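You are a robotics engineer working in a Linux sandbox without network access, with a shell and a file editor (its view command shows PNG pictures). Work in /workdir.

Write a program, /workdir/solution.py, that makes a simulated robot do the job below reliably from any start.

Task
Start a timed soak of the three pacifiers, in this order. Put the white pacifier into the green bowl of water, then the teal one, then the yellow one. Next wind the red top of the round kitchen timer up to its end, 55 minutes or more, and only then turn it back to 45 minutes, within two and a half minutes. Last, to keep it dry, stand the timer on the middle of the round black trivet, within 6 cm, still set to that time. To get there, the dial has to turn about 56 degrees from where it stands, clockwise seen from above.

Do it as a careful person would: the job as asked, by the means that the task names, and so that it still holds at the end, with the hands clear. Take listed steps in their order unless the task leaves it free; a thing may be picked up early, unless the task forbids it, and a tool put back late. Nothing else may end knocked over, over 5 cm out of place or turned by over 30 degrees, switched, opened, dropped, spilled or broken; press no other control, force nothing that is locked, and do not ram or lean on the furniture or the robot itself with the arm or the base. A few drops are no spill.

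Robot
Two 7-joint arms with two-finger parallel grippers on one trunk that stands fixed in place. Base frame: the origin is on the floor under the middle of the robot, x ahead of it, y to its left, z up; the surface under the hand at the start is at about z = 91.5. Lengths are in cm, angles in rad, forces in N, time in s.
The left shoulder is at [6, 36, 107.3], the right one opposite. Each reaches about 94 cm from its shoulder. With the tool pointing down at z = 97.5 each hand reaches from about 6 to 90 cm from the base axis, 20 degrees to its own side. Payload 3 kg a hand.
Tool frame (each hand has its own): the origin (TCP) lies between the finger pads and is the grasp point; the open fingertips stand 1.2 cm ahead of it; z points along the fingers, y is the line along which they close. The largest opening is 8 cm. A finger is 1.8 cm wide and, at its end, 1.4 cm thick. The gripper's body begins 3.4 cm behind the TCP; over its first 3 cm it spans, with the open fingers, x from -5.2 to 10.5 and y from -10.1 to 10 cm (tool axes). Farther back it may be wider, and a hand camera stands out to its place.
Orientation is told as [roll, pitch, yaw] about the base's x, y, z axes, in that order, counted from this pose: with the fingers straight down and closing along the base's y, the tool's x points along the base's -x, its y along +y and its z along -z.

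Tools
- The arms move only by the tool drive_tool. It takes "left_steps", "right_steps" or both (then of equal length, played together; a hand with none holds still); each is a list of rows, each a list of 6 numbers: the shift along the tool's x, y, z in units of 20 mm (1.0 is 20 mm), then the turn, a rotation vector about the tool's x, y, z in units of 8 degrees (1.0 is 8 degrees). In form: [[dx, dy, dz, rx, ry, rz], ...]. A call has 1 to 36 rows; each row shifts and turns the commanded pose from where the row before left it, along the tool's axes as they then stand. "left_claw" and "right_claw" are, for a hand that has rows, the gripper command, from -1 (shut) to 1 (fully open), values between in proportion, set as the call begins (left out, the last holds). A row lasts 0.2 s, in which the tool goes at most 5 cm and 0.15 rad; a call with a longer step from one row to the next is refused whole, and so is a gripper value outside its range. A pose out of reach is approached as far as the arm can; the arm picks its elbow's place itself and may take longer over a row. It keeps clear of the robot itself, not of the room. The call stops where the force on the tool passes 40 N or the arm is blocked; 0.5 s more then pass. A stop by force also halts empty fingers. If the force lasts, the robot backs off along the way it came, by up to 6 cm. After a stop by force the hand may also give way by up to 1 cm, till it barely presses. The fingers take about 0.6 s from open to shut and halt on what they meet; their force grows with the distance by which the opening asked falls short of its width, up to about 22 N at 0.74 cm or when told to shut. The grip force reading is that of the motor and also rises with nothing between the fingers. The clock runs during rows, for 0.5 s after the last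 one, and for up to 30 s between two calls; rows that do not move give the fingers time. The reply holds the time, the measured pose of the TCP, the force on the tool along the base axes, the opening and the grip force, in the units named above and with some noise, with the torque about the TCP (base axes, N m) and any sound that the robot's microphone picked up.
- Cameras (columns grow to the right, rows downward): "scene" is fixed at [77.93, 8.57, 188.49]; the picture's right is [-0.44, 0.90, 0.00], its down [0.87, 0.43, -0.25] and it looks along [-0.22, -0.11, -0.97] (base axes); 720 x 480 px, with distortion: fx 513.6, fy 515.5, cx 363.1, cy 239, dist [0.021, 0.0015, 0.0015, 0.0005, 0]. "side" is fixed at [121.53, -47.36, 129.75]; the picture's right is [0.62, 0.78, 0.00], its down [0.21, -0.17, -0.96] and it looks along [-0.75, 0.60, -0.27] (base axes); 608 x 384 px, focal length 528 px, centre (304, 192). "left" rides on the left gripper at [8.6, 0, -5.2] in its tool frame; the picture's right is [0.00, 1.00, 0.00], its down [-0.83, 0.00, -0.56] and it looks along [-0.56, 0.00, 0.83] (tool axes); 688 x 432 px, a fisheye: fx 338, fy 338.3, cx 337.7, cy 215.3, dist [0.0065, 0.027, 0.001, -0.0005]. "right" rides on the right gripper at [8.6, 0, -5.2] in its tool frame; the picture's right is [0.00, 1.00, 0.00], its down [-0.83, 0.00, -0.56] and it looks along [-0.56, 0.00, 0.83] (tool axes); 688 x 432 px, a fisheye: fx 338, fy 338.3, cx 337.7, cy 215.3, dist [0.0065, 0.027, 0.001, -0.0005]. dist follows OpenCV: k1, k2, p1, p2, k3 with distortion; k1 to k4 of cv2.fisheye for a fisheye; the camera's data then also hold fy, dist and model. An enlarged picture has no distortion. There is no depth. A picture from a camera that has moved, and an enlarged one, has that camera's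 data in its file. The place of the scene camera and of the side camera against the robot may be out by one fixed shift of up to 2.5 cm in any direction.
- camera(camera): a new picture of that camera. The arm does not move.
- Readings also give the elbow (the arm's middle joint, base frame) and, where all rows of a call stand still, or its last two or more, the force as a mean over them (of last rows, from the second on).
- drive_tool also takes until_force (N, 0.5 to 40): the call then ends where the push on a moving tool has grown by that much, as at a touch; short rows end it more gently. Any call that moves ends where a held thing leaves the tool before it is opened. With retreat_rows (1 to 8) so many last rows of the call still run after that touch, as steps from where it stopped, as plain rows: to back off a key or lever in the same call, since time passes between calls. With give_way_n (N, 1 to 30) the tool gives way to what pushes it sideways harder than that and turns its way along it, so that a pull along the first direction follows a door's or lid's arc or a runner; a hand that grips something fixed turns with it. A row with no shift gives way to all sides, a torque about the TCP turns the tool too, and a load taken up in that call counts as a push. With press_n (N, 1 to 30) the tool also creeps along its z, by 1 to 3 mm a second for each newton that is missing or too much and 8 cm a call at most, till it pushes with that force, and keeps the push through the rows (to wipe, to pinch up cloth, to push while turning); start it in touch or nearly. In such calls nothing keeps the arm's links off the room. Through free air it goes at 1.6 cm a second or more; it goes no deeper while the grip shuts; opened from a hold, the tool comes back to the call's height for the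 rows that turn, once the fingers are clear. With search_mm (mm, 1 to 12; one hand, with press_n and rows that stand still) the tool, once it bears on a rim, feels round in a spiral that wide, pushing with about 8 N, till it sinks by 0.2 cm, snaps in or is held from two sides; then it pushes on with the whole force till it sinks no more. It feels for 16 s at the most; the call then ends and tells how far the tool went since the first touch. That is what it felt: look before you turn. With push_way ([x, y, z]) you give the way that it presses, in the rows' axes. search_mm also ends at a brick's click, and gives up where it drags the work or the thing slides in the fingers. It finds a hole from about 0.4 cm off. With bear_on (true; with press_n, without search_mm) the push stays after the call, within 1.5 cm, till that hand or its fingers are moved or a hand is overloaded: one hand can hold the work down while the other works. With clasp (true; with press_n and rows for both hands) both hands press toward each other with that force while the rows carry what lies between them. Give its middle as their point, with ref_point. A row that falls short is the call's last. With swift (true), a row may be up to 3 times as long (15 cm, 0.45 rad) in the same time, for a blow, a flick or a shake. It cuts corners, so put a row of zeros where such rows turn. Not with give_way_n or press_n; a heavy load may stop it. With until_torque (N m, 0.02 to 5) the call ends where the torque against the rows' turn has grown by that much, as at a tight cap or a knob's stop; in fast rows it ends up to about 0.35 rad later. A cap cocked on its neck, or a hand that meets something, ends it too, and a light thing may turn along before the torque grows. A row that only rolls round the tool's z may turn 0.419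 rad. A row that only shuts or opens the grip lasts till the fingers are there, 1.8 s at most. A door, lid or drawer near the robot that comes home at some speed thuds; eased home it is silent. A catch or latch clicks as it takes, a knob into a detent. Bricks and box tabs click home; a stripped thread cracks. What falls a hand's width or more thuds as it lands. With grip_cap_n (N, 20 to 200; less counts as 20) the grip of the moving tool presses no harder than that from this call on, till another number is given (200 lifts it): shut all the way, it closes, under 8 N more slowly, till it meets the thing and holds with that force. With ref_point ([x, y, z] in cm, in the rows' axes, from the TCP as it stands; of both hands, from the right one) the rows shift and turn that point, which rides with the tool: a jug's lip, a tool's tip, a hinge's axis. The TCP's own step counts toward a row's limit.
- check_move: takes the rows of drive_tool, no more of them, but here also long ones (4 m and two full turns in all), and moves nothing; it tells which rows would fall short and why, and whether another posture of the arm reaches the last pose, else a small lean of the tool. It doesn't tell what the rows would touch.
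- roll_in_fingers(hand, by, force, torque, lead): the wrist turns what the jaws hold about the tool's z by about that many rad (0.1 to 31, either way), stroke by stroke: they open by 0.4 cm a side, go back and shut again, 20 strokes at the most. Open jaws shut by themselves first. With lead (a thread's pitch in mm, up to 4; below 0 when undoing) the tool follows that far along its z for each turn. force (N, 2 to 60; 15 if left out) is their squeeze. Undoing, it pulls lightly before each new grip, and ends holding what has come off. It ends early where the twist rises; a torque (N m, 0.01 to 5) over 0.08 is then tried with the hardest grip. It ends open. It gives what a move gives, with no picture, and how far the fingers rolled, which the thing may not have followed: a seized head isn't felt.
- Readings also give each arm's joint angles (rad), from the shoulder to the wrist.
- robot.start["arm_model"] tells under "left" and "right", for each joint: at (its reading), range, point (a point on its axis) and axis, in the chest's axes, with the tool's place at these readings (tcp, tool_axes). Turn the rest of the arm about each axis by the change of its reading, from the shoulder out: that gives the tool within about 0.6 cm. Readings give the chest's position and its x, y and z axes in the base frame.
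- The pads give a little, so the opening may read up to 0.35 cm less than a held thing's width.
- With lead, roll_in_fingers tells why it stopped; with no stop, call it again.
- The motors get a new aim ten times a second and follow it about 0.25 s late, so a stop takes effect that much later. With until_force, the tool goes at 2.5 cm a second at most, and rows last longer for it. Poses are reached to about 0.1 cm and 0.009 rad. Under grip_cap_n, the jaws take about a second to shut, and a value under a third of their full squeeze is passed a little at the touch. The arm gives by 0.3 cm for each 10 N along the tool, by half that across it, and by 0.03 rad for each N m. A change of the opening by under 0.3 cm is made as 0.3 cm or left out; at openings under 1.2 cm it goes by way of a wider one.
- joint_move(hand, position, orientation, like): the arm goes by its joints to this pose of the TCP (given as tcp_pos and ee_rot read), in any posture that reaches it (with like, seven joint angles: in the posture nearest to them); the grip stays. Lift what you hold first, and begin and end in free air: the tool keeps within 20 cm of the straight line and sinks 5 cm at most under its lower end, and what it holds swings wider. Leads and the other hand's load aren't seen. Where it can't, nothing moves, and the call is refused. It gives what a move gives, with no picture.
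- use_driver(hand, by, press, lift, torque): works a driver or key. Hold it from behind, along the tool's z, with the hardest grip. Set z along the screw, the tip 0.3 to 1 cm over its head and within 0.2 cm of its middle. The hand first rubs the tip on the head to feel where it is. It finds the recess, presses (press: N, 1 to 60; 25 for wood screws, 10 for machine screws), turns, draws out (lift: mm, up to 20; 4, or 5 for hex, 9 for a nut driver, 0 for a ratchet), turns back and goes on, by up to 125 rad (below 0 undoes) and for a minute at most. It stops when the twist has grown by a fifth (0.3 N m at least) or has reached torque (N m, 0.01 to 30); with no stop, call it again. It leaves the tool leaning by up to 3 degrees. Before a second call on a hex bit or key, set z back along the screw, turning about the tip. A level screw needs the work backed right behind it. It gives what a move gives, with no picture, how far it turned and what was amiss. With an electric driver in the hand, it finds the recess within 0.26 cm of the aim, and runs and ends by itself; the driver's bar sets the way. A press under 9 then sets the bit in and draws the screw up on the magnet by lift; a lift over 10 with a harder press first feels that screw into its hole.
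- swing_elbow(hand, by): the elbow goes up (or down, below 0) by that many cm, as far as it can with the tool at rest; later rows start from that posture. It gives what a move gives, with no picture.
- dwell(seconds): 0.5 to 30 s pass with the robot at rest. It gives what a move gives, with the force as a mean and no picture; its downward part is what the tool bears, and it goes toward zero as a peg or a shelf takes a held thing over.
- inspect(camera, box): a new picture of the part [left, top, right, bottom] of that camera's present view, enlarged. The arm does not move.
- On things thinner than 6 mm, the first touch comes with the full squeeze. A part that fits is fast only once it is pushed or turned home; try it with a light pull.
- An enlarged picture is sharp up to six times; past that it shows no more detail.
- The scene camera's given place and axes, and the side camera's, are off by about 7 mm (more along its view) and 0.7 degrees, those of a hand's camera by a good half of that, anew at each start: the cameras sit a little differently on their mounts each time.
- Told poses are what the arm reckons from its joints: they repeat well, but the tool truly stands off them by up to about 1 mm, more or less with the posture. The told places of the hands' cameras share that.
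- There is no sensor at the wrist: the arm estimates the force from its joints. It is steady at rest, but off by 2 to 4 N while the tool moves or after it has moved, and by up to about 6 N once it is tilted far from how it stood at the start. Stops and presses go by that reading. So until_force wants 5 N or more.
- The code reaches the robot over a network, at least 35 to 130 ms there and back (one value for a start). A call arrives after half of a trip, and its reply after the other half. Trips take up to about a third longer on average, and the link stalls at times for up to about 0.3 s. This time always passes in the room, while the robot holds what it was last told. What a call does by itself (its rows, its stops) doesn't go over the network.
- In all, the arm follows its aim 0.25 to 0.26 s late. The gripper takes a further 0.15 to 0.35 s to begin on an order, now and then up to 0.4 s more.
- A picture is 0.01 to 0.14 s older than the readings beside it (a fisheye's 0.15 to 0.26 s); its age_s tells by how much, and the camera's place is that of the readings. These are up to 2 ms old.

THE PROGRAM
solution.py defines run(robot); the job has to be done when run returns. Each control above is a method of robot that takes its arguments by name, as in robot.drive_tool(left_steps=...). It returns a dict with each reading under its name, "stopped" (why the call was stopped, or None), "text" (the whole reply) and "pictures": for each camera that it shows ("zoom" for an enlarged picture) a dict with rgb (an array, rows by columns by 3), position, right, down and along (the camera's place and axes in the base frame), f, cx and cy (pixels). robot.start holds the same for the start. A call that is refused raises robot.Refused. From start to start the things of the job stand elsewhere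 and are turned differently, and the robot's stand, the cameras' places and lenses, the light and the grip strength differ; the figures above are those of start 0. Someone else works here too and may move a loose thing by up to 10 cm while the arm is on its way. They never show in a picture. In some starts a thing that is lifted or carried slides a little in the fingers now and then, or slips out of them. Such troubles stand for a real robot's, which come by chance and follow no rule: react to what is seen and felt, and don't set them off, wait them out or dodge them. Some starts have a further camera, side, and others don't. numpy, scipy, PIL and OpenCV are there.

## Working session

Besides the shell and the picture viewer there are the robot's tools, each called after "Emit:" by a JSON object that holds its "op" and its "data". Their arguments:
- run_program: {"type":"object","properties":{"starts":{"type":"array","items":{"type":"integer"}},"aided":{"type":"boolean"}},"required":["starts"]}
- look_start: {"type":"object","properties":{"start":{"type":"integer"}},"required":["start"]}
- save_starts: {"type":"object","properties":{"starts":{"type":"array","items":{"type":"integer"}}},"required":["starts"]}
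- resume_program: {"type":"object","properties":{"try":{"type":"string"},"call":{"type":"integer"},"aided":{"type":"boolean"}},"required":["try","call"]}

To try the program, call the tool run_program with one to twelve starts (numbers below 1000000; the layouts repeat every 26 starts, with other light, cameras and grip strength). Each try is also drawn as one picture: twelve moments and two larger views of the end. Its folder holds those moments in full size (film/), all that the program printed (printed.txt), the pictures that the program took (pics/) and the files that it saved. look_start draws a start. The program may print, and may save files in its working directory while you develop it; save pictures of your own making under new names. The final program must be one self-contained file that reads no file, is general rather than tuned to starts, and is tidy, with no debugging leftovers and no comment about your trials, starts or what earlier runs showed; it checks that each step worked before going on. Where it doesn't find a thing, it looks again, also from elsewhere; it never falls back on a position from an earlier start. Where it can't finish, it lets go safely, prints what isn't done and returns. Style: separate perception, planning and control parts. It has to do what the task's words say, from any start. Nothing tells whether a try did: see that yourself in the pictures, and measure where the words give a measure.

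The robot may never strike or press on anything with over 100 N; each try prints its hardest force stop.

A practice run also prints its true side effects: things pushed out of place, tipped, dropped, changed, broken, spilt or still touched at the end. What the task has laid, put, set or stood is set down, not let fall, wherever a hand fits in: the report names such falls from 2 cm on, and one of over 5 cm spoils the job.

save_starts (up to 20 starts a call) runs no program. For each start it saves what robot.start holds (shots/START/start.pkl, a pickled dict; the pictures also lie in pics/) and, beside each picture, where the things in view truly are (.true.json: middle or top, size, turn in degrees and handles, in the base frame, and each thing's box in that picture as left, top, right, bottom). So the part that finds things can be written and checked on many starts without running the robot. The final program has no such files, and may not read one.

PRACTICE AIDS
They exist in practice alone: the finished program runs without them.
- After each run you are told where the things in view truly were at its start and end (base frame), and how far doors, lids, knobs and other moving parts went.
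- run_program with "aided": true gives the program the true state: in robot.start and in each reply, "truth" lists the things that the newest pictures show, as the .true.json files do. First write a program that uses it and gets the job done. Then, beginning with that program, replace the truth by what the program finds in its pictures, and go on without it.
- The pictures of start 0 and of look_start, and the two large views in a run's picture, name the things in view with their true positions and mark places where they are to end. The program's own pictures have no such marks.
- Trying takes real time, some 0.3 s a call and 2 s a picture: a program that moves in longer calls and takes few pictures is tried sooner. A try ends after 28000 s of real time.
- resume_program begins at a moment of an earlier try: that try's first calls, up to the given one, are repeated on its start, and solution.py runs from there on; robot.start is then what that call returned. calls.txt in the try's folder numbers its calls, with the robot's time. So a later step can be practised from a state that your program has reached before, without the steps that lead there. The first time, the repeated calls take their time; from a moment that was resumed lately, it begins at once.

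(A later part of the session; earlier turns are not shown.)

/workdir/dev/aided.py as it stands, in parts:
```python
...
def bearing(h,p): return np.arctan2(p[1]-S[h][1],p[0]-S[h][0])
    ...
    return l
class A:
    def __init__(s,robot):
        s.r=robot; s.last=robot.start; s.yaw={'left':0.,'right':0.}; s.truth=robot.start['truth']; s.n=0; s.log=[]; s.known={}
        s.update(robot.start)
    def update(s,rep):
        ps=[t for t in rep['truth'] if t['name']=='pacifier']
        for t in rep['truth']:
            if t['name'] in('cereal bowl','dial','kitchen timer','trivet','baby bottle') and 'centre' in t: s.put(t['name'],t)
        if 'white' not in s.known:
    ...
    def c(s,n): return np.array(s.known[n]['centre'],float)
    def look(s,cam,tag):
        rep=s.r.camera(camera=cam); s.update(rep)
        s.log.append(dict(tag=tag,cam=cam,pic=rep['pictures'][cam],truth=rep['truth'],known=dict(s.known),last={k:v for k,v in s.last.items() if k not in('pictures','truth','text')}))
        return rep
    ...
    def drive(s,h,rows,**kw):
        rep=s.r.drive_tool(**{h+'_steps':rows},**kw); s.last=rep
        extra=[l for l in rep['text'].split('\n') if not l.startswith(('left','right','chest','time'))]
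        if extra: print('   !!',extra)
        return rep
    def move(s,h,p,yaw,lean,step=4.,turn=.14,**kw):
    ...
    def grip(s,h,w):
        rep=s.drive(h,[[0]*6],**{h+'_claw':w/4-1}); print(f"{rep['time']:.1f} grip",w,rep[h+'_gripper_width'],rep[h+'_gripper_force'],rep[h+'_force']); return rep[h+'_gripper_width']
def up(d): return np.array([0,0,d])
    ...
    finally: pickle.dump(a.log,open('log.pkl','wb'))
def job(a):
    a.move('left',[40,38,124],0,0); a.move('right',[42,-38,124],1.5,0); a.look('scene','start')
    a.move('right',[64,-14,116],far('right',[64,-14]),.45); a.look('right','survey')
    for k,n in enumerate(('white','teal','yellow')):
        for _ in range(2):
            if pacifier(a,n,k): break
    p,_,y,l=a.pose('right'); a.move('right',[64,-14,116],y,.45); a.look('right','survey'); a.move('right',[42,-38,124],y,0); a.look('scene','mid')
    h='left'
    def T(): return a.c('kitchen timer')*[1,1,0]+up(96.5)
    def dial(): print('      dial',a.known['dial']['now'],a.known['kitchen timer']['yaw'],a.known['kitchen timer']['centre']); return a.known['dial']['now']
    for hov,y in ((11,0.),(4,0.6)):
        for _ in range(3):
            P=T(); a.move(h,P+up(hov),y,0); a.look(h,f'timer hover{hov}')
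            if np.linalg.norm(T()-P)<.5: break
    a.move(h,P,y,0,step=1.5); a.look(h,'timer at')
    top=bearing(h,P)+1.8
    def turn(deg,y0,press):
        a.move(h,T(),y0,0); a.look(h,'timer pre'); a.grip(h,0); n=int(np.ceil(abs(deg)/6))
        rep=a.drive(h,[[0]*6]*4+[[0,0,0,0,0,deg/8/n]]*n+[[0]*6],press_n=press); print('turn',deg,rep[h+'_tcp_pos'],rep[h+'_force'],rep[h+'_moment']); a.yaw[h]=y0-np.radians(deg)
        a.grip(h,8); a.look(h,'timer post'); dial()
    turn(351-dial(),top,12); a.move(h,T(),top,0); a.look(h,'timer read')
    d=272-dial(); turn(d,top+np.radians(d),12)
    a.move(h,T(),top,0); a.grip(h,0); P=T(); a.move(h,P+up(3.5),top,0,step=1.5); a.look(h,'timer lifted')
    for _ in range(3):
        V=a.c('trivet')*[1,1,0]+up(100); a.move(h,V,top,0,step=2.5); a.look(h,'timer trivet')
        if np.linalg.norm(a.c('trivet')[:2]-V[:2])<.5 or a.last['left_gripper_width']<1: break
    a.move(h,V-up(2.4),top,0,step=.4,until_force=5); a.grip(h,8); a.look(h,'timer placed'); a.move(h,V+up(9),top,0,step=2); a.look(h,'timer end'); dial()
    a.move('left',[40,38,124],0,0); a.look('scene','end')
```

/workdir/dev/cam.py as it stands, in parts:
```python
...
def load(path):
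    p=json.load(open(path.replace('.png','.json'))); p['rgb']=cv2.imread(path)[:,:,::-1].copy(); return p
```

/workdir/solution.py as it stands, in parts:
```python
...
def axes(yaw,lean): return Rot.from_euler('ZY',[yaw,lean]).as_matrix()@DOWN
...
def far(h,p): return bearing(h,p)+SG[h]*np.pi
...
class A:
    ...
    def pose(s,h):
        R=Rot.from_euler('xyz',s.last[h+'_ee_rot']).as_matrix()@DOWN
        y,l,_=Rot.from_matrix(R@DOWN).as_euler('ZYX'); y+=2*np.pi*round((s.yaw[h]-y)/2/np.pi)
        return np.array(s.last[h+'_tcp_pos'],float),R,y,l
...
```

```bash
cd /workdir; for s in 1 5 16; do echo == $s; grep -v "^   !! \['stops so far[^,]*,[^,]*$" runs/005_start$s/printed.txt | grep -n -B6 -A5 "passe\|40 N" | cut -c1-260 | head -24; done; grep -h "MOVED\|LOST" runs/005_*/printed.txt | awk '{print $2}' | sort | uniq -c; python3 - <<'E'
import pickle
L=pickle.load(open('runs/005_start3/log.pkl','rb'))
for e in L:
    if 'timer' in e['tag']: print(e['tag'],e['last']['left_tcp_pos'],e['pic']['position'])
E
```

```text
== 1
32-38.1 move right [ 91.1 -20.  104.2] 3.33 0.5 err [-0.   -0.04 -0.06] 0.005 F [-1.2, -2.4, -1.8] w 2.41 st 69.8 q7 -3.25
33-   MOVED teal [91.2, -20.4, 96.5] [91.3, -18.2, 94.5] 27.0 63 t 38.1
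34-   [91.3, -18.2, 94.5] 63 [ 92.9 -21.6  94.3]
35-40.3 move right [ 67.9 -28.  105.1] 3.27 0.2 err [-0.04  0.17 -0.01] -0.006 F [0.3, -2.0, -1.0] w 4.03 st 52.3 q7 -3.19
36-41.3 move right [ 67.9 -28.   99.1] 3.27 0.2 err [-0.02 -0.02  0.01] 0.002 F [-0.1, 0.4, 1.4] w 4.03 st 50.8 q7 -3.238
37-42.5 move right [ 67.9 -28.   95.1] 3.27 0.2 err [ 0.01 -0.05 -0.01] 0.004 F [-1.3, -2.6, 1.1] w 4.03 st 50.1 q7 -3.272
38:   !! ['stops so far: 1, the hardest at 40 N', 'stopped in row 1 (right hand): the force on the tool passed its limit at 40 N (the readings are from after the stop); the commanded pose is now the measured one']
39-43.7 grip 0 0.93 20.4 [-1.3, -2.5, 0.6]
40-44.9 move right [ 67.9 -28.  102.1] 3.27 0.2 err [-0.02 -0.02  0.01] -0.006 F [-1.2, -1.0, -1.6] w 0.9 st 51.5 q7 -3.211
41-   MOVED yellow [68.0, -28.4, 93.5] [68.0, -28.4, 100.6] 6.0 1 t 44.9
42-47.6 move right [ 92.4 -23.9 102.2] 3.28 0.5 err [ 0.04  0.14 -0.01] 0.008 F [0.1, -0.8, 0.1] w 0.9 st 70.1 q7 -3.248
43-   MOVED yellow [68.0, -28.4, 100.6] [93.0, -24.1, 100.7] 7.0 17 t 47.6
44-48.6 move right [ 92.4 -23.9  98.7] 3.28 0.5 err [-0.02 -0.03  0.01] -0.006 F [-2.6, -2.7, -0.2] w 0.9 st 69.8 q7 -3.271
45:   !! ['stops so far: 1, the hardest at 40 N', "stopped in row 8 (right hand): the force on the tool changed by as much as was asked; the commanded pose now lies on the row's line, as far along as the tool got"]
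46-51.2 move right [ 92.4 -23.9  95.9] 3.28 0.5 err [-0.02  0.07  0.09] -0.001 F [0.7, -3.6, 2.2] w 0.9 st 69.6 q7 -3.271
47-   MOVED yellow [93.0, -24.1, 100.7] [92.9, -24.2, 94.5] 7.0 18 t 51.2
48-52.4 grip 2.4 2.41 0.1 [0.7, -3.5, 1.9]
49-53.9 move right [ 92.4 -23.9 104.2] 3.28 0.5 err [-0.01 -0.1  -0.05] 0.005 F [-2.1, -1.9, -1.0] w 2.41 st 70.4 q7 -3.252
50-   MOVED yellow [92.9, -24.2, 94.5] [91.6, -22.9, 94.5] 34.0 55 t 53.9
== 5
30-38.1 move right [ 83.1 -12.8 104.2] 3.43 0.2 err [-0.08 -0.01 -0.01] 0.001 F [-2.2, 1.1, -0.1] w 2.45 st 69.5 q7 -3.196
31-   MOVED teal [83.1, -13.2, 94.4] [84.1, -11.1, 94.5] -26.0 61 t 38.1
32-   [84.1, -11.1, 94.5] 61 [ 84.9 -14.4  94.3]
33-40.1 move right [ 62.9 -23.  105.1] 3.37 0.2 err [0.06 0.05 0.07] -0.002 F [-3.6, 1.3, 1.0] w 4.03 st 48.5 q7 -3.154
34-41.2 move right [ 62.9 -23.   99.1] 3.37 0.2 err [-0.04 -0.11 -0.04] -0.001 F [-1.6, 0.5, -0.6] w 4.03 st 46.8 q7 -3.17
35-42.5 move right [ 62.9 -23.   95.1] 3.37 0.2 err [0.03 0.07 0.03] 0.001 F [-2.0, 1.0, -0.7] w 4.03 st 46.1 q7 -3.189
36:   !! ['stops so far: 1, the hardest at 40 N', 'stopped in row 1 (right hand): the force on the tool passed its limit at 40 N (the readings are from after the stop); the commanded pose is now the measured one']
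37-43.8 grip 0 0.83 31.0 [-3.2, 0.3, 1.2]
38-45.0 move right [ 62.9 -23.  102.1] 3.37 0.2 err [-0.02 -0.02 -0.05] -0.001 F [-1.3, 2.1, -0.3] w 0.83 st 47.6 q7 -3.164
39-   MOVED yellow [63.0, -23.4, 93.5] [63.0, -23.5, 100.5] 11.0 0 t 45.0
40-47.6 move right [ 84.4 -16.7 102.2] 3.38 0.2 err [0.06 0.01 0.  ] -0.0 F [-3.7, -0.3, -1.0] w 0.83 st 69.3 q7 -3.192
41-   MOVED yellow [63.0, -23.5, 100.5] [84.5, -17.2, 100.5] 12.0 1 t 47.6
42-48.7 move right [ 84.4 -16.7  98.7] 3.38 0.2 err [-0.   -0.06  0.05] -0.002 F [-3.3, 0.5, -0.9] w 0.83 st 68.7 q7 -3.197
43:   !! ['stops so far: 1, the hardest at 40 N', "stopped in row 8 (right hand): the force on the tool changed by as much as was asked; the commanded pose now lies on the row's line, as far along as the tool got"]
44-51.1 move right [ 84.4 -16.7  95.9] 3.38 0.2 err [-0.    0.08  0.37] -0.002 F [-2.3, 0.8, 0.7] w 0.83 st 68.4 q7 -3.196
45-   MOVED yellow [84.5, -17.2, 100.5] [84.4, -17.1, 94.6] 12.0 0 t 51.1
46-52.3 grip 2.4 2.41 0.1 [-2.7, -1.2, 1.5]
47-53.9 move right [ 84.4 -16.7 104.2] 3.38 0.2 err [ 0.04 -0.02 -0.03] -0.002 F [-3.0, 0.3, -0.9] w 2.45 st 69.7 q7 -3.182
48-   [84.5, -16.8, 94.7] 15 [ 84.9 -14.4  94.3]
== 16
31-38.4 grip 2.4 2.46 0.0 [0.3, -0.8, 0.3]
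32-40.1 move right [ 88.2  -7.2 104.2] 3.48 0.5 err [-0.    0.02  0.01] -0.001 F [0.1, -1.5, 0.4] w 2.46 st 70.3 q7 -3.18
33-   [88.2, -7.7, 94.5] 9 [90.  -8.8 94.3]
34-42.9 move right [ 62.9 -18.  105.1] 3.45 0.2 err [ 0.1   0.03 -0.11] 0.007 F [1.0, -0.5, -0.2] w 4.05 st 49.8 q7 -3.154
35-44.8 move right [ 62.9 -18.   99.1] 3.45 0.2 err [-0.08 -0.11  0.13] -0.004 F [1.3, -1.8, 0.1] w 4.05 st 48.1 q7 -3.164
36-46.1 move right [ 62.9 -18.   95.1] 3.45 0.2 err [ 0.01 -0.03 -0.09] -0.004 F [-0.9, -2.4, 0.0] w 4.05 st 47.4 q7 -3.176
37:   !! ['stops so far: 1, the hardest at 40 N', 'stopped in row 1 (right hand): the force on the tool passed its limit at 40 N (the readings are from after the stop); the commanded pose is now the measured one']
38-47.3 grip 0 0.87 29.1 [0.3, -0.5, 1.3]
39-48.5 move right [ 62.9 -18.  102.1] 3.45 0.2 err [-0.03  0.02 -0.05] 0.003 F [1.4, -1.1, -0.4] w 0.85 st 48.8 q7 -3.164
40-   MOVED yellow [63.0, -18.4, 93.5] [63.1, -18.3, 100.5] 18.0 0 t 48.5
41-51.5 move right [ 89.5 -11.1 102.2] 3.43 0.5 err [ 0.1  -0.04  0.1 ] 0.0 F [1.9, -1.2, 2.0] w 0.85 st 70.0 q7 -3.173
42-   MOVED yellow [63.1, -18.3, 100.5] [90.3, -11.4, 100.7] 17.0 17 t 51.5
     24 kitchen
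     32 teal
     26 white
     28 yellow
timer hover11 [68.05, 7.01, 107.62] [ 59.48   6.9  112.79]
timer hover4 [68.01, 7.04, 100.49] [ 60.95   2.04 105.68]
timer at [68.06, 7.03, 96.51] [ 60.92   2.1  101.69]
timer pre [67.95, 6.93, 96.5] [ 66.28  -1.62 101.7 ]
timer post [68.05, 6.87, 96.45] [ 59.58   5.24 101.61]
timer read [68.09, 7.02, 95.71] [ 66.34  -1.5  100.93]
timer pre [68.07, 6.88, 96.55] [ 59.59   5.35 101.76]
timer post [68.25, 6.95, 96.52] [ 66.47  -1.62 101.67]
timer lifted [68.35, 7.06, 100.01] [ 66.62  -1.5  105.21]
timer trivet [68.03, 25.99, 100.07] [ 66.32  17.4  105.21]
timer placed [68.02, 25.97, 97.64] [ 66.25  17.45 102.83]
timer end [68.04, 25.99, 108.97] [ 66.32  17.44 114.12]
```

```bash
cd /workdir; python3 - <<'E'
s=open('dev/aided.py').read()
s=s[:s.index('def job(a)')]
s=s.replace("class A:","OUT=open('log.txt','w')\ndef print(*a): OUT.write(' '.join(str(x) for x in a)+'\\n'); OUT.flush()\nclass A:")
s=s.replace("not l.startswith(('left','right','chest','time'))","not l.startswith(('left','right','chest','time','stops so'))")
open('dev/aided_lib.py','w').write(s)
E
cat dev/aided_lib.py > solution.py; cat >> solution.py <<'E'
def job(a):
    a.move('right',[42,-38,124],0,0)
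    h='left'
    def T(): return a.c('kitchen timer')*[1,1,0]+up(96.5)
    P=T(); top=bearing(h,P)+1.8
    a.move(h,P+up(5),top,0); a.move(h,P,top,0,step=1.5)
    def turn(deg,press,per,still=5,**kw):
        a.look(h,'pre'); d0,b0=a.known['dial']['now'],a.known['kitchen timer']['yaw']
        y0=top if deg>0 else top+np.radians(deg)
        a.move(h,T(),y0,0); a.move(h,T(),y0,0); a.grip(h,0); n=int(np.ceil(abs(deg)/per))
        rep=a.drive(h,[[0]*6]*still+[[0,0,0,0,0,deg/8/n]]*n+[[0]*6],press_n=press,**kw); a.yaw[h]=y0-np.radians(deg)
        p1=rep[h+'_tcp_pos']; f=rep[h+'_force']
        a.grip(h,8); a.look(h,'post')
        print('TURN',deg,'press',press,'per',per,'still',still,kw,'dial',round(a.known['dial']['now']-d0,1),'base',a.known['kitchen timer']['yaw']-b0,p1,a.last[h+'_tcp_pos'],f,a.known['kitchen timer']['centre'])
    for press,per,still in ((12,2,5),(12,6,12),(18,6,6),(18,2,6),(24,6,6),(24,2,6),(30,4,6)):
        turn(50,press,per,still); turn(-50,press,per,still)
E
```

```text
(no output)
```

Emit:
{"op": "run_program", "data": {"starts": [13,1], "aided": true}}

```text
start 13: the program ran to its end; ended at 156 s after 101 calls; force stops 0; side effects: none; picture: runs/006_start13/film.png
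truly, at the start (base frame, cm): pacifier middle [65.0, -13.4, 93.5], turned 0.0 degrees; cereal bowl middle [76.4, -13.1, 94.3], turned 92.0 degrees; pacifier middle [81.0, 1.6, 93.5], turned 0.0 degrees; pacifier middle [63.0, -23.4, 93.5], turned 0.0 degrees; dial middle [68.0, 2.0, 96.3], turned to 289.3 degrees (shut 0.0, open 355.0); kitchen timer middle [68.0, 2.0, 93.2], turned 0.0 degrees; trivet top [68.0, 21.0, 93.3], turned 0.0 degrees; bottle teat middle [70.5, 37.0, 105.1], turned 0.0 degrees; trivet middle [68.0, 21.0, 92.4], turned 0.0 degrees; baby bottle middle [70.5, 37.0, 97.6], turned 0.0 degrees; walnut middle [84.2, 18.5, 93.0], turned -180.0 degrees; cookie middle [85.1, 33.8, 94.4], turned 120.0 degrees; walnut middle [85.2, 15.6, 93.0], turned -6.0 degrees; cookie middle [85.1, 33.8, 93.4], turned -120.0 degrees; cookie middle [85.1, 33.8, 92.4], turned 0.0 degrees; walnut middle [87.1, 19.5, 93.0], turned 81.0 degrees
truly, at the end (base frame, cm): pacifier middle [65.0, -13.4, 93.5], turned 0.0 degrees; cereal bowl middle [76.4, -13.1, 94.3], turned 92.0 degrees; pacifier middle [81.0, 1.6, 93.5], turned 0.0 degrees; pacifier middle [63.0, -23.4, 93.5], turned 0.0 degrees; dial middle [70.4, 0.4, 96.3], turned to 276.9 degrees (shut 0.0, open 355.0); kitchen timer middle [70.4, 0.4, 93.2], turned -1.0 degrees; trivet top [68.0, 21.0, 93.3], turned 0.0 degrees; walnut middle [86.4, 12.5, 93.0], turned -9.0 degrees; trivet middle [68.0, 21.0, 92.4], turned 0.0 degrees; walnut middle [85.2, 15.6, 93.0], turned -6.0 degrees; walnut middle [84.2, 18.5, 93.0], turned -180.0 degrees; walnut middle [89.1, 13.5, 93.0], turned 136.0 degrees; walnut middle [88.0, 16.7, 93.0], turned -26.0 degrees; nut tub lid middle [89.5, 17.0, 96.4], turned 20.0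 degrees; nut tub middle [89.5, 17.0, 93.8], turned 20.0 degrees; walnut middle [87.1, 19.5, 93.0], turned 81.0 degrees
truly, parts that move: dial turns from 0 (shut) to 355 (open) degrees: 289.3 at the start, 276.9 to 327 on the way, 276.9 at the end

start 1: the program ran to its end; ended at 151 s after 101 calls; force stops 0; side effects: none; picture: runs/006_start1/film.png
truly, at the start (base frame, cm): pacifier middle [70.0, -18.4, 93.5], turned 0.0 degrees; cereal bowl middle [92.9, -21.6, 94.3], turned 99.0 degrees; pacifier middle [86.0, -3.4, 93.5], turned 0.0 degrees; pacifier middle [68.0, -28.4, 93.5], turned 0.0 degrees; dial middle [73.0, -3.0, 96.3], turned to 289.3 degrees (shut 0.0, open 355.0); kitchen timer middle [73.0, -3.0, 93.2], turned 0.0 degrees; trivet top [73.0, 16.0, 93.3], turned 0.0 degrees; bottle teat middle [75.5, 32.0, 105.1], turned 0.0 degrees; trivet middle [73.0, 16.0, 92.4], turned 0.0 degrees
truly, at the end (base frame, cm): pacifier middle [70.0, -18.4, 93.5], turned 0.0 degrees; cereal bowl middle [92.9, -21.6, 94.3], turned 99.0 degrees; pacifier middle [86.0, -3.4, 93.5], turned 0.0 degrees; pacifier middle [68.0, -28.4, 93.5], turned 0.0 degrees; dial middle [75.4, -3.9, 96.3], turned to 286.0 degrees (shut 0.0, open 355.0); kitchen timer middle [75.4, -3.9, 93.2], turned 9.0 degrees; trivet top [73.0, 16.0, 93.3], turned 0.0 degrees; walnut middle [91.4, 7.5, 93.0], turned -9.0 degrees; trivet middle [73.0, 16.0, 92.4], turned 0.0 degrees; walnut middle [90.2, 10.6, 93.0], turned -6.0 degrees; walnut middle [89.2, 13.5, 93.0], turned -180.0 degrees; walnut middle [94.1, 8.5, 93.0], turned 136.0 degrees; walnut middle [93.0, 11.7, 93.0], turned -26.0 degrees; walnut middle [92.1, 14.5, 93.0], turned 81.0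 degrees; nut tub middle [94.5, 12.0, 93.8], turned 20.0 degrees; nut tub lid middle [94.5, 12.0, 96.4], turned 20.0 degrees
truly, parts that move: dial turns from 0 (shut) to 355 (open) degrees: 289.3 at the start, 285.9 to 338.3 on the way, 286 at the end
```

```bash
cd /workdir; for d in runs/006*; do echo $d; grep "TURN\|!!" $d/log.txt | cut -c1-220; done
```

```text
runs/006_start1
TURN 50 press 12 per 2 still 5 {} dial 44.4 base -5.0 [73.15, -3.08, 96.42] [73.15, -3.08, 96.42] [-3.3, 3.8, 12.0] [73.1, -3.1, 93.2]
TURN -50 press 12 per 2 still 5 {} dial -47.0 base 3.0 [73.17, -3.15, 96.34] [73.23, -3.08, 96.33] [-2.2, -0.3, 11.5] [73.2, -3.1, 93.2]
TURN 50 press 12 per 6 still 12 {} dial 46.0 base -4.0 [73.25, -3.15, 96.39] [73.25, -3.15, 96.39] [0.1, -0.2, 11.5] [73.3, -3.1, 93.2]
TURN -50 press 12 per 6 still 12 {} dial -41.7 base 9.0 [73.36, -3.21, 96.39] [73.33, -3.2, 96.39] [3.0, -0.8, 9.4] [73.3, -3.2, 93.2]
TURN 50 press 18 per 6 still 6 {} dial 47.7 base -1.0 [73.4, -3.19, 96.36] [73.4, -3.19, 96.34] [-2.9, 3.6, 17.7] [73.4, -3.2, 93.2]
TURN -50 press 18 per 6 still 6 {} dial -49.6 base 0.0 [73.4, -3.23, 96.36] [73.41, -3.21, 96.35] [-2.2, 1.4, 15.4] [73.4, -3.2, 93.2]
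TURN 50 press 18 per 2 still 6 {} dial 48.3 base -1.0 [73.49, -3.19, 96.35] [73.58, -3.19, 96.35] [-1.7, 1.3, 18.0] [73.6, -3.2, 93.2]
TURN -50 press 18 per 2 still 6 {} dial -49.5 base 1.0 [73.64, -3.2, 96.51] [73.62, -3.22, 96.5] [-0.8, 1.6, 17.3] [73.6, -3.3, 93.2]
TURN 50 press 24 per 6 still 6 {} dial 0.2 base -42.0 [73.74, -3.42, 94.32] [73.79, -3.49, 94.33] [0.3, -1.0, 23.0] [73.8, -3.5, 93.2]
TURN -50 press 24 per 6 still 6 {} dial -1.0 base 49.0 [73.95, -3.62, 94.38] [74.06, -3.64, 94.35] [1.3, -1.2, 18.8] [74.1, -3.6, 93.2]
TURN 50 press 24 per 2 still 6 {} dial 0.5 base -48.0 [74.44, -3.69, 94.38] [74.52, -3.76, 94.38] [0.3, -0.1, 23.2] [74.4, -3.8, 93.2]
TURN -50 press 24 per 2 still 6 {} dial -0.3 base 49.0 [74.62, -3.46, 94.45] [74.6, -3.48, 94.44] [3.3, 7.0, 22.6] [74.6, -3.5, 93.2]
TURN 50 press 30 per 4 still 6 {} dial 1.7 base -49.0 [74.92, -3.63, 94.38] [75.02, -3.67, 94.35] [5.7, -2.4, 26.1] [75.0, -3.7, 93.2]
TURN -50 press 30 per 4 still 6 {} dial -2.4 base 48.0 [75.27, -3.9, 94.36] [75.37, -3.92, 94.38] [6.2, -3.7, 28.4] [75.4, -3.9, 93.2]
runs/006_start13
TURN 50 press 12 per 2 still 5 {} dial 12.9 base -36.0 [68.05, 1.87, 96.48] [68.06, 1.89, 96.47] [-1.6, 0.1, 11.9] [68.1, 1.9, 93.2]
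TURN -50 press 12 per 2 still 5 {} dial -16.4 base 33.0 [68.2, 1.93, 96.43] [68.2, 1.93, 96.42] [-3.1, 2.8, 12.3] [68.3, 1.9, 93.2]
TURN 50 press 12 per 6 still 12 {} dial 27.5 base -22.0 [68.28, 1.7, 96.47] [68.26, 1.7, 96.46] [-0.6, -1.2, 10.9] [68.3, 1.7, 93.2]
TURN -50 press 12 per 6 still 12 {} dial -26.1 base 25.0 [68.43, 1.75, 96.42] [68.42, 1.75, 96.41] [-3.5, 4.8, 14.9] [68.5, 1.7, 93.2]
TURN 50 press 18 per 6 still 6 {} dial 29.6 base -20.0 [68.58, 1.48, 96.4] [68.57, 1.5, 96.39] [-4.1, -0.9, 20.1] [68.6, 1.5, 93.2]
TURN -50 press 18 per 6 still 6 {} dial -38.2 base 12.0 [68.77, 1.42, 96.38] [68.78, 1.43, 96.38] [-1.0, 1.5, 19.8] [68.9, 1.4, 93.2]
TURN 50 press 18 per 2 still 6 {} dial 15.8 base -33.0 [68.99, 1.28, 96.41] [68.99, 1.3, 96.4] [2.1, -2.5, 16.2] [69.0, 1.3, 93.2]
TURN -50 press 18 per 2 still 6 {} dial -14.3 base 36.0 [69.11, 1.21, 96.35] [69.11, 1.2, 96.34] [-1.5, 1.4, 17.2] [69.2, 1.1, 93.2]
TURN 50 press 24 per 6 still 6 {} dial 46.9 base -2.0 [69.39, 0.98, 96.39] [69.37, 1.0, 96.37] [-1.7, 1.6, 24.4] [69.4, 1.0, 93.2]
TURN -50 press 24 per 6 still 6 {} dial -46.6 base 3.0 [69.46, 0.92, 96.32] [69.5, 0.91, 96.3] [-3.8, 2.2, 25.4] [69.6, 0.9, 93.2]
TURN 50 press 24 per 2 still 6 {} dial 44.7 base -3.0 [69.72, 0.75, 96.34] [69.76, 0.76, 96.31] [-3.8, 0.8, 24.4] [69.8, 0.7, 93.2]
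TURN -50 press 24 per 2 still 6 {} dial -46.2 base 5.0 [69.9, 0.63, 96.41] [69.89, 0.65, 96.4] [-3.1, 2.1, 24.3] [70.0, 0.6, 93.2]
TURN 50 press 30 per 4 still 6 {} dial 48.6 base 0.0 [70.16, 0.51, 96.42] [70.22, 0.43, 96.37] [-3.5, 1.8, 29.6] [70.2, 0.4, 93.2]
TURN -50 press 30 per 4 still 6 {} dial -49.8 base 1.0 [70.23, 0.45, 96.37] [70.29, 0.41, 96.35] [-7.3, 3.0, 30.5] [70.4, 0.4, 93.2]
```

```bash
cd /workdir; cat dev/aided_lib.py > solution.py; cat >> solution.py <<'E'
def job(a):
    a.move('right',[42,-38,124],0,0)
    h='left'
    def T(z=96.5): return a.c('kitchen timer')*[1,1,0]+up(z)
    P=T(); top=bearing(h,P)+1.8
    a.move(h,P+up(5),top,0)
    def turn(deg,press,per,w=None,z=96.5,still=6,**kw):
        a.look(h,'pre'); d0,b0=a.known['dial']['now'],a.known['kitchen timer']['yaw']
        y0=top if deg>0 else top+np.radians(deg)
        if w:
            a.move(h,T(100),a.pose(h)[2],0); a.move(h,T(99.5),y0,0,left_claw=w/4-1); a.move(h,T(97),y0,0,step=.3,until_force=6)
        else:
            a.move(h,T(z),y0,0); a.move(h,T(z),y0,0); a.grip(h,0)
        p0=a.last[h+'_tcp_pos'],a.last[h+'_gripper_width']
        n=int(np.ceil(abs(deg)/per))
        rep=a.drive(h,[[0]*6]*still+[[0,0,0,0,0,deg/8/n]]*n+[[0]*6],press_n=press,**kw); a.yaw[h]=y0-np.radians(deg)
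        p1=rep[h+'_tcp_pos']; f=rep[h+'_force'],rep[h+'_gripper_width']
        if w: a.look(h,'on'); a.move(h,T(100),a.yaw[h],0)
        a.grip(h,8); a.look(h,'post')
        print('TURN',deg,'press',press,'per',per,'w',w,'z',z,'dial',round(a.known['dial']['now']-d0,1),'base',a.known['kitchen timer']['yaw']-b0,p0,p1,f,a.known['kitchen timer']['centre'])
    for press,per,w,z in ((14,17,None,96.5),(18,17,None,96.5),(24,10,None,97.3),(28,10,None,97.8),(28,10,3.,0),(28,10,4.2,0),(28,10,5.2,0)):
        turn(50,press,per,w,z); turn(-50,press,per,w,z)
E
```

```text
(no output)
```

Emit:
{"op": "run_program", "data": {"starts": [13,1], "aided": true}}

```text
start 13: the program ran to its end; ended at 126 s after 112 calls; force stops 0; side effects: none; picture: runs/007_start13/film.png
truly, at the start (base frame, cm): pacifier middle [65.0, -13.4, 93.5], turned 0.0 degrees; cereal bowl middle [76.4, -13.1, 94.3], turned 92.0 degrees; pacifier middle [81.0, 1.6, 93.5], turned 0.0 degrees; pacifier middle [63.0, -23.4, 93.5], turned 0.0 degrees; dial middle [68.0, 2.0, 96.3], turned to 289.3 degrees (shut 0.0, open 355.0); kitchen timer middle [68.0, 2.0, 93.2], turned 0.0 degrees; trivet top [68.0, 21.0, 93.3], turned 0.0 degrees; bottle teat middle [70.5, 37.0, 105.1], turned 0.0 degrees; trivet middle [68.0, 21.0, 92.4], turned 0.0 degrees; baby bottle middle [70.5, 37.0, 97.6], turned 0.0 degrees; walnut middle [84.2, 18.5, 93.0], turned -180.0 degrees; cookie middle [85.1, 33.8, 94.4], turned 120.0 degrees; walnut middle [85.2, 15.6, 93.0], turned -6.0 degrees; cookie middle [85.1, 33.8, 93.4], turned -120.0 degrees; cookie middle [85.1, 33.8, 92.4], turned 0.0 degrees; walnut middle [87.1, 19.5, 93.0], turned 81.0 degrees
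truly, at the end (base frame, cm): pacifier middle [65.0, -13.4, 93.5], turned 0.0 degrees; cereal bowl middle [76.4, -13.1, 94.3], turned 92.0 degrees; pacifier middle [81.0, 1.6, 93.5], turned 0.0 degrees; pacifier middle [63.0, -23.4, 93.5], turned 0.0 degrees; dial middle [65.8, -3.9, 96.3], turned to 239.5 degrees (shut 0.0, open 355.0); kitchen timer middle [65.8, -3.9, 93.2], turned 8.0 degrees; trivet top [68.0, 21.0, 93.3], turned 0.0 degrees; trivet middle [68.0, 21.0, 92.4], turned 0.0 degrees; walnut middle [86.4, 12.5, 93.0], turned -9.0 degrees; walnut middle [85.2, 15.6, 93.0], turned -6.0 degrees; walnut middle [84.2, 18.5, 93.0], turned -180.0 degrees; walnut middle [89.1, 13.5, 93.0], turned 136.0 degrees; walnut middle [88.0, 16.7, 93.0], turned -26.0 degrees; nut tub lid middle [89.5, 17.0, 96.4], turned 20.0 degrees; nut tub middle [89.5, 17.0, 93.8], turned 20.0 degrees; walnut middle [87.1, 19.5, 93.0], turned 81.0 degrees
truly, parts that move: dial turns from 0 (shut) to 355 (open) degrees: 289.3 at the start, 239.5 to 295.8 on the way, 239.5 at the end

start 1: the program ran to its end; ended at 123 s after 112 calls; force stops 0; side effects: none; picture: runs/007_start1/film.png
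truly, at the start (base frame, cm): pacifier middle [70.0, -18.4, 93.5], turned 0.0 degrees; cereal bowl middle [92.9, -21.6, 94.3], turned 99.0 degrees; pacifier middle [86.0, -3.4, 93.5], turned 0.0 degrees; pacifier middle [68.0, -28.4, 93.5], turned 0.0 degrees; dial middle [73.0, -3.0, 96.3], turned to 289.3 degrees (shut 0.0, open 355.0); kitchen timer middle [73.0, -3.0, 93.2], turned 0.0 degrees; trivet top [73.0, 16.0, 93.3], turned 0.0 degrees; bottle teat middle [75.5, 32.0, 105.1], turned 0.0 degrees; trivet middle [73.0, 16.0, 92.4], turned 0.0 degrees
truly, at the end (base frame, cm): pacifier middle [70.0, -18.4, 93.5], turned 0.0 degrees; cereal bowl middle [92.9, -21.6, 94.3], turned 99.0 degrees; pacifier middle [86.0, -3.4, 93.5], turned 0.0 degrees; pacifier middle [68.0, -28.4, 93.5], turned 0.0 degrees; dial middle [73.6, -3.4, 96.3], turned to 270.7 degrees (shut 0.0, open 355.0); kitchen timer middle [73.6, -3.4, 93.2], turned -3.0 degrees; trivet top [73.0, 16.0, 93.3], turned 0.0 degrees; trivet middle [73.0, 16.0, 92.4], turned 0.0 degrees; walnut middle [91.4, 7.5, 93.0], turned -9.0 degrees; walnut middle [90.2, 10.6, 93.0], turned -6.0 degrees; walnut middle [89.2, 13.5, 93.0], turned -180.0 degrees; walnut middle [94.1, 8.5, 93.0], turned 136.0 degrees; walnut middle [93.0, 11.7, 93.0], turned -26.0 degrees; nut tub lid middle [94.5, 12.0, 96.4], turned 20.0 degrees; walnut middle [92.1, 14.5, 93.0], turned 81.0 degrees; nut tub middle [94.5, 12.0, 93.8], turned 20.0 degrees
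truly, parts that move: dial turns from 0 (shut) to 355 (open) degrees: 289.3 at the start, 270.7 to 335.8 on the way, 270.7 at the end
```

```bash
cd /workdir; for d in runs/007*; do echo $d; grep "TURN\|!!" $d/log.txt | grep -v "as much as" | cut -c1-220; done
```

```text
runs/007_start1
TURN 50 press 14 per 17 w None z 96.5 dial 46.2 base -3.0 ([73.0, -3.07, 96.5], 6.15) [73.06, -3.09, 96.46] ([-2.4, 2.2, 12.9], 6.15) [73.1, -3.1, 93.2]
TURN -50 press 14 per 17 w None z 96.5 dial -48.0 base 2.0 ([73.13, -3.1, 96.6], 6.15) [73.17, -3.12, 96.56] ([-7.0, 1.7, 12.0], 6.15) [73.2, -3.1, 93.2]
TURN 50 press 18 per 17 w None z 96.5 dial 48.4 base -1.0 ([73.16, -3.09, 96.44], 6.15) [73.25, -3.12, 96.41] ([-6.3, 3.0, 19.3], 6.15) [73.3, -3.2, 93.2]
TURN -50 press 18 per 17 w None z 96.5 dial -49.6 base 0.0 ([73.23, -3.15, 96.49], 6.15) [73.29, -3.21, 96.41] ([-4.4, 4.4, 16.9], 6.15) [73.4, -3.2, 93.2]
TURN 50 press 24 per 10 w None z 97.3 dial 45.5 base -1.0 ([73.34, -3.25, 97.39], 6.12) [73.39, -3.25, 96.38] ([-2.7, 3.2, 19.5], 6.15) [73.4, -3.2, 93.2]
TURN -50 press 24 per 10 w None z 97.3 dial -50.1 base 1.0 ([73.38, -3.25, 97.3], 6.12) [73.45, -3.21, 96.2] ([-2.2, 1.7, 18.3], 6.18) [73.4, -3.2, 93.2]
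TURN 50 press 28 per 10 w None z 97.8 dial 41.6 base -3.0 ([73.35, -3.23, 97.84], 6.09) [73.48, -3.3, 96.21] ([-2.1, 1.4, 19.0], 6.12) [73.6, -3.3, 93.2]
TURN -50 press 28 per 10 w None z 97.8 dial -47.3 base 2.0 ([73.57, -3.27, 97.86], 6.06) [73.67, -3.32, 96.3] ([-2.6, 2.6, 23.0], 6.12) [73.7, -3.5, 93.2]
TURN 50 press 28 per 10 w 3.0 z 0 dial 48.6 base 0.0 ([73.76, -3.51, 98.98], 2.99) [73.7, -3.56, 98.96] ([-6.9, 4.5, 27.5], 3.07) [73.7, -3.5, 93.2]
TURN -50 press 28 per 10 w 3.0 z 0 dial -50.3 base 0.0 ([73.7, -3.53, 98.98], 2.99) [73.78, -3.52, 98.97] ([-0.3, 2.0, 26.9], 3.02) [73.7, -3.4, 93.2]
TURN 50 press 28 per 10 w 4.2 z 0 dial 46.0 base 0.0 ([73.68, -3.38, 98.87], 4.21) [73.62, -3.52, 98.8] ([-5.7, 3.2, 29.4], 4.32) [73.7, -3.4, 93.2]
TURN -50 press 28 per 10 w 4.2 z 0 dial -48.2 base 0.0 ([73.71, -3.4, 98.89], 4.21) [73.74, -3.35, 98.82] ([0.9, 1.9, 27.0], 4.26) [73.6, -3.4, 93.2]
TURN 50 press 28 per 10 w 5.2 z 0 dial 48.9 base 0.0 ([73.57, -3.39, 98.67], 5.19) [73.62, -3.4, 98.62] ([-1.5, 2.3, 29.3], 5.25) [73.6, -3.4, 93.2]
TURN -50 press 28 per 10 w 5.2 z 0 dial -49.9 base 0.0 ([73.63, -3.37, 98.64], 5.19) [73.67, -3.35, 98.61] ([-2.0, 2.8, 27.6], 5.25) [73.6, -3.4, 93.2]
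runs/007_start13
TURN 50 press 14 per 17 w None z 96.5 dial -0.8 base 0.0 ([68.04, 2.03, 96.52], 0.0) [68.04, 2.03, 93.3] ([0.2, 0.1, 1.9], 0.0) [63.7, -2.9, 93.2]
TURN -50 press 14 per 17 w None z 96.5 dial -38.9 base 12.0 ([63.74, -2.9, 96.52], 6.1) [63.85, -3.01, 96.49] ([-5.3, 1.9, 15.8], 6.1) [63.9, -3.1, 93.2]
TURN 50 press 18 per 17 w None z 96.5 dial 41.0 base -10.0 ([63.88, -3.06, 96.53], 6.1) [63.96, -3.23, 96.48] ([1.0, -2.8, 16.7], 6.1) [64.0, -3.2, 93.2]
TURN -50 press 18 per 17 w None z 96.5 dial -43.2 base 7.0 ([64.03, -3.24, 96.42], 6.1) [64.12, -3.29, 96.37] ([-2.8, 1.7, 16.2], 6.1) [64.2, -3.4, 93.2]
TURN 50 press 24 per 10 w None z 97.3 dial 48.1 base -2.0 ([64.15, -3.38, 97.26], 6.07) [64.29, -3.47, 97.2] ([-5.0, 2.9, 23.8], 6.07) [64.4, -3.5, 93.2]
TURN -50 press 24 per 10 w None z 97.3 dial -48.6 base 1.0 ([64.39, -3.54, 97.26], 6.07) [64.45, -3.59, 97.21] ([-4.7, 4.5, 23.9], 6.07) [64.6, -3.6, 93.2]
TURN 50 press 28 per 10 w None z 97.8 dial 49.1 base -1.0 ([64.56, -3.64, 97.75], 6.07) [64.63, -3.72, 97.39] ([-7.7, 2.6, 28.8], 6.07) [64.8, -3.7, 93.2]
TURN -50 press 28 per 10 w None z 97.8 dial -48.1 base 1.0 ([64.75, -3.74, 97.77], 6.07) [64.79, -3.73, 97.35] ([-6.4, 5.0, 29.2], 6.07) [65.0, -3.8, 93.2]
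TURN 50 press 28 per 10 w 3.0 z 0 dial 34.5 base -3.0 ([65.03, -3.81, 98.87], 3.0) [64.93, -4.05, 98.85] ([-8.6, 0.1, 28.9], 3.07) [65.3, -3.5, 93.2]
TURN -50 press 28 per 10 w 3.0 z 0 dial -38.0 base 2.0 ([65.28, -3.48, 98.9], 3.0) [65.46, -3.38, 98.89] ([-4.3, 7.6, 28.5], 3.03) [65.3, -3.7, 93.2]
TURN 50 press 28 per 10 w 4.2 z 0 dial 36.1 base -2.0 ([65.27, -3.64, 98.8], 4.22) [65.09, -3.94, 98.72] ([-11.3, 0.9, 27.8], 4.25) [65.7, -3.6, 93.2]
TURN -50 press 28 per 10 w 4.2 z 0 dial -36.7 base 3.0 ([65.73, -3.65, 98.81], 4.22) [65.92, -3.39, 98.72] ([-2.7, 6.7, 28.3], 4.29) [65.8, -4.0, 93.2]
TURN 50 press 28 per 10 w 5.2 z 0 dial 45.9 base 0.0 ([65.82, -4.04, 98.63], 5.22) [65.66, -4.19, 98.51] ([-8.8, 0.7, 27.1], 5.29) [65.8, -3.9, 93.2]
TURN -50 press 28 per 10 w 5.2 z 0 dial -49.7 base 0.0 ([65.83, -3.9, 98.58], 5.22) [65.8, -3.8, 98.49] ([-4.8, 6.7, 26.8], 5.33) [65.8, -3.9, 93.2]
```

```bash
cd /workdir; cat dev/aided_lib.py > solution.py; cat >> solution.py <<'E'
def job(a):
    h='right'; a.move('left',[40,38,124],0,0); a.move('right',[52,-30,114],1.5,0)
    name='yellow'
    def teat():
        t=a.known[name]; y=np.radians(t['yaw']); return a.c(name)*[1,1,0]+[-.4*np.sin(y),.4*np.cos(y),94.85]
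    P=teat(); a.move(h,P+up(6),far(h,P),.2,right_claw=0.)
    for mode in ('plain','stage','width','cap'):
        for l,dz,dx in ((.2,0,0),(.2,0,.3),(.2,.4,0),(.2,-.3,0),(.2,0,-.3),(.45,0,0)):
            P=teat(); y=far(h,P)+(-.5 if dz<0 else 0); G=P+(-.3-dz)*axes(y,l)[:,2]+dx*axes(y,l)[:,0]
            a.move(h,G+up(2.5),y,l,right_claw=0.); a.move(h,G,y,l,step=1.5); y0=a.known[name]['yaw']
            if mode=='stage': a.grip(h,2.1)
            if mode=='cap': a.drive(h,[[0]*6],right_claw=-1,grip_cap_n=20)
            elif mode=='width': a.grip(h,2.1); a.grip(h,1.25)
            else: a.grip(h,0)
            r=a.last; a.look(h,'g'); t=a.known[name]
            print('GRIP',mode,l,dz,dx,r['right_gripper_width'],r['right_gripper_force'],r['right_force'],(r['stopped'] or '')[:60],t['centre'],t['yaw']-y0,t['tilt'])
            a.grip(h,4)
E
```

```text
(no output)
```

Emit:
{"op": "run_program", "data": {"starts": [5,16], "aided": true}}

```text
start 5: the program ran to its end; ended at 141 s after 135 calls; force stops 0; side effects: none; picture: runs/008_start5/film.png
truly, at the start (base frame, cm): pacifier middle [65.0, -13.4, 93.5], turned 0.0 degrees; cereal bowl middle [84.9, -14.4, 94.3], turned -156.0 degrees; pacifier middle [81.0, 1.6, 93.5], turned 0.0 degrees; pacifier middle [63.0, -23.4, 93.5], turned 0.0 degrees; dial middle [68.0, 2.0, 96.3], turned to 289.3 degrees (shut 0.0, open 355.0); kitchen timer middle [68.0, 2.0, 93.2], turned 0.0 degrees; trivet top [67.3, 16.0, 93.3], turned -176.0 degrees; muffin middle [74.0, -48.6, 95.4]; muffin box lid middle [80.1, -47.0, 98.4], turned to -0.0 degrees (shut 0.0, open 150.0); bottle teat middle [70.5, 37.0, 105.1], turned 0.0 degrees; muffin middle [69.9, -55.5, 95.4]; trivet middle [67.3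, 16.0, 92.4], turned -176.0 degrees; paper towel middle [51.2, -54.5, 91.6], its own corners [[39.0, -51.0, 91.5], [53.4, -67.0, 91.5], [63.4, -58.0, 91.7], [49.0, -42.0, 91.5]], 100% lying open; muffin box middle [80.0, -47.0, 93.5], turned 59.0 degrees; muffin middle [85.6, -46.0, 95.4]; muffin middle [81.4, -53.0, 95.4]
truly, at the end (base frame, cm): pacifier middle [65.0, -13.4, 93.5], turned 0.0 degrees; cereal bowl middle [84.9, -14.4, 94.3], turned -156.0 degrees; pacifier middle [81.0, 1.6, 93.5], turned 0.0 degrees; pacifier middle [64.1, -23.6, 93.6], turned -17.0 degrees; dial middle [68.0, 2.0, 96.3], turned to 275.2 degrees (shut 0.0, open 355.0); kitchen timer middle [68.0, 2.0, 93.2], turned 0.0 degrees; trivet top [67.3, 16.0, 93.3], turned -176.0 degrees; muffin middle [74.0, -48.6, 95.4]; muffin box middle [80.0, -47.0, 93.5], turned 59.0 degrees; muffin box lid middle [80.1, -47.0, 98.4], turned to -0.0 degrees (shut 0.0, open 150.0); muffin middle [89.8, -39.1, 95.4]; muffin middle [85.6, -46.0, 95.4]; muffin middle [69.9, -55.5, 95.4]; paper towel middle [51.2, -54.5, 91.6], its own corners [[39.0, -51.0, 91.5], [53.4, -67.0, 91.5], [63.4, -58.0, 91.7], [49.0, -42.0, 91.5]], 100% lying open; muffin middle [81.4, -53.0, 95.4]; bottle teat middle [70.5, 37.0, 105.1], turned 0.0 degrees
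truly, parts that move: dial turns from 0 (shut) to 355 (open) degrees: 289.3 at the start, 275.2 to 289.3 on the way, 275.2 at the end; muffin box lid turns from 0 (shut) to 150 (open) degrees: -0 at the start, -0 to -0 on the way, -0 at the end

start 16: the program ran to its end; ended at 139 s after 135 calls; force stops 2, the hardest at 66 N; side effects: none; picture: runs/008_start16/film.png
truly, at the start (base frame, cm): pacifier middle [65.0, -8.4, 93.5], turned 0.0 degrees; cereal bowl middle [90.0, -8.8, 94.3], turned 106.0 degrees; pacifier middle [81.0, 6.6, 93.5], turned 0.0 degrees; pacifier middle [63.0, -18.4, 93.5], turned 0.0 degrees; dial middle [68.0, 7.0, 96.3], turned to 289.3 degrees (shut 0.0, open 355.0); kitchen timer middle [68.0, 7.0, 93.2], turned 0.0 degrees; trivet top [68.0, 26.0, 93.3], turned 0.0 degrees; bottle teat middle [70.5, 42.0, 105.1], turned 0.0 degrees; muffin box lid middle [80.1, -42.0, 98.4], turned to -0.0 degrees (shut 0.0, open 150.0); trivet middle [68.0, 26.0, 92.4], turned 0.0 degrees; muffin middle [74.0, -43.6, 95.4]; baby bottle middle [70.5, 42.0, 97.6], turned 0.0 degrees; muffin middle [69.9, -50.5, 95.4]; muffin middle [85.6, -41.0, 95.4]; muffin box middle [80.0, -42.0, 93.5], turned 59.0 degrees; muffin middle [89.8, -34.1, 95.4]
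truly, at the end (base frame, cm): pacifier middle [65.0, -8.4, 93.5], turned 0.0 degrees; cereal bowl middle [90.0, -8.8, 94.3], turned 106.0 degrees; pacifier middle [81.0, 6.6, 93.5], turned 0.0 degrees; pacifier middle [63.4, -17.9, 93.5], turned -11.0 degrees; dial middle [68.0, 7.0, 96.3], turned to 275.4 degrees (shut 0.0, open 355.0); kitchen timer middle [68.0, 7.0, 93.2], turned 0.0 degrees; trivet top [68.0, 26.0, 93.3], turned 0.0 degrees; muffin middle [74.0, -43.6, 95.4]; muffin box middle [80.0, -42.0, 93.5], turned 59.0 degrees; muffin box lid middle [80.1, -42.0, 98.4], turned to -0.0 degrees (shut 0.0, open 150.0); muffin middle [89.8, -34.1, 95.4]; muffin middle [85.6, -41.0, 95.4]; muffin middle [69.9, -50.5, 95.4]; paper towel middle [51.2, -49.5, 91.6], its own corners [[39.0, -46.0, 91.5], [53.4, -62.0, 91.5], [63.4, -53.0, 91.7], [49.0, -37.0, 91.5]], 100% lying open; muffin middle [81.4, -48.0, 95.4]; bottle teat middle [70.5, 42.0, 105.1], turned 0.0 degrees
truly, parts that move: dial turns from 0 (shut) to 355 (open) degrees: 289.3 at the start, 275.4 to 289.3 on the way, 275.4 at the end; muffin box lid turns from 0 (shut) to 150 (open) degrees: -0 at the start, -0 to -0 on the way, -0 at the end
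```

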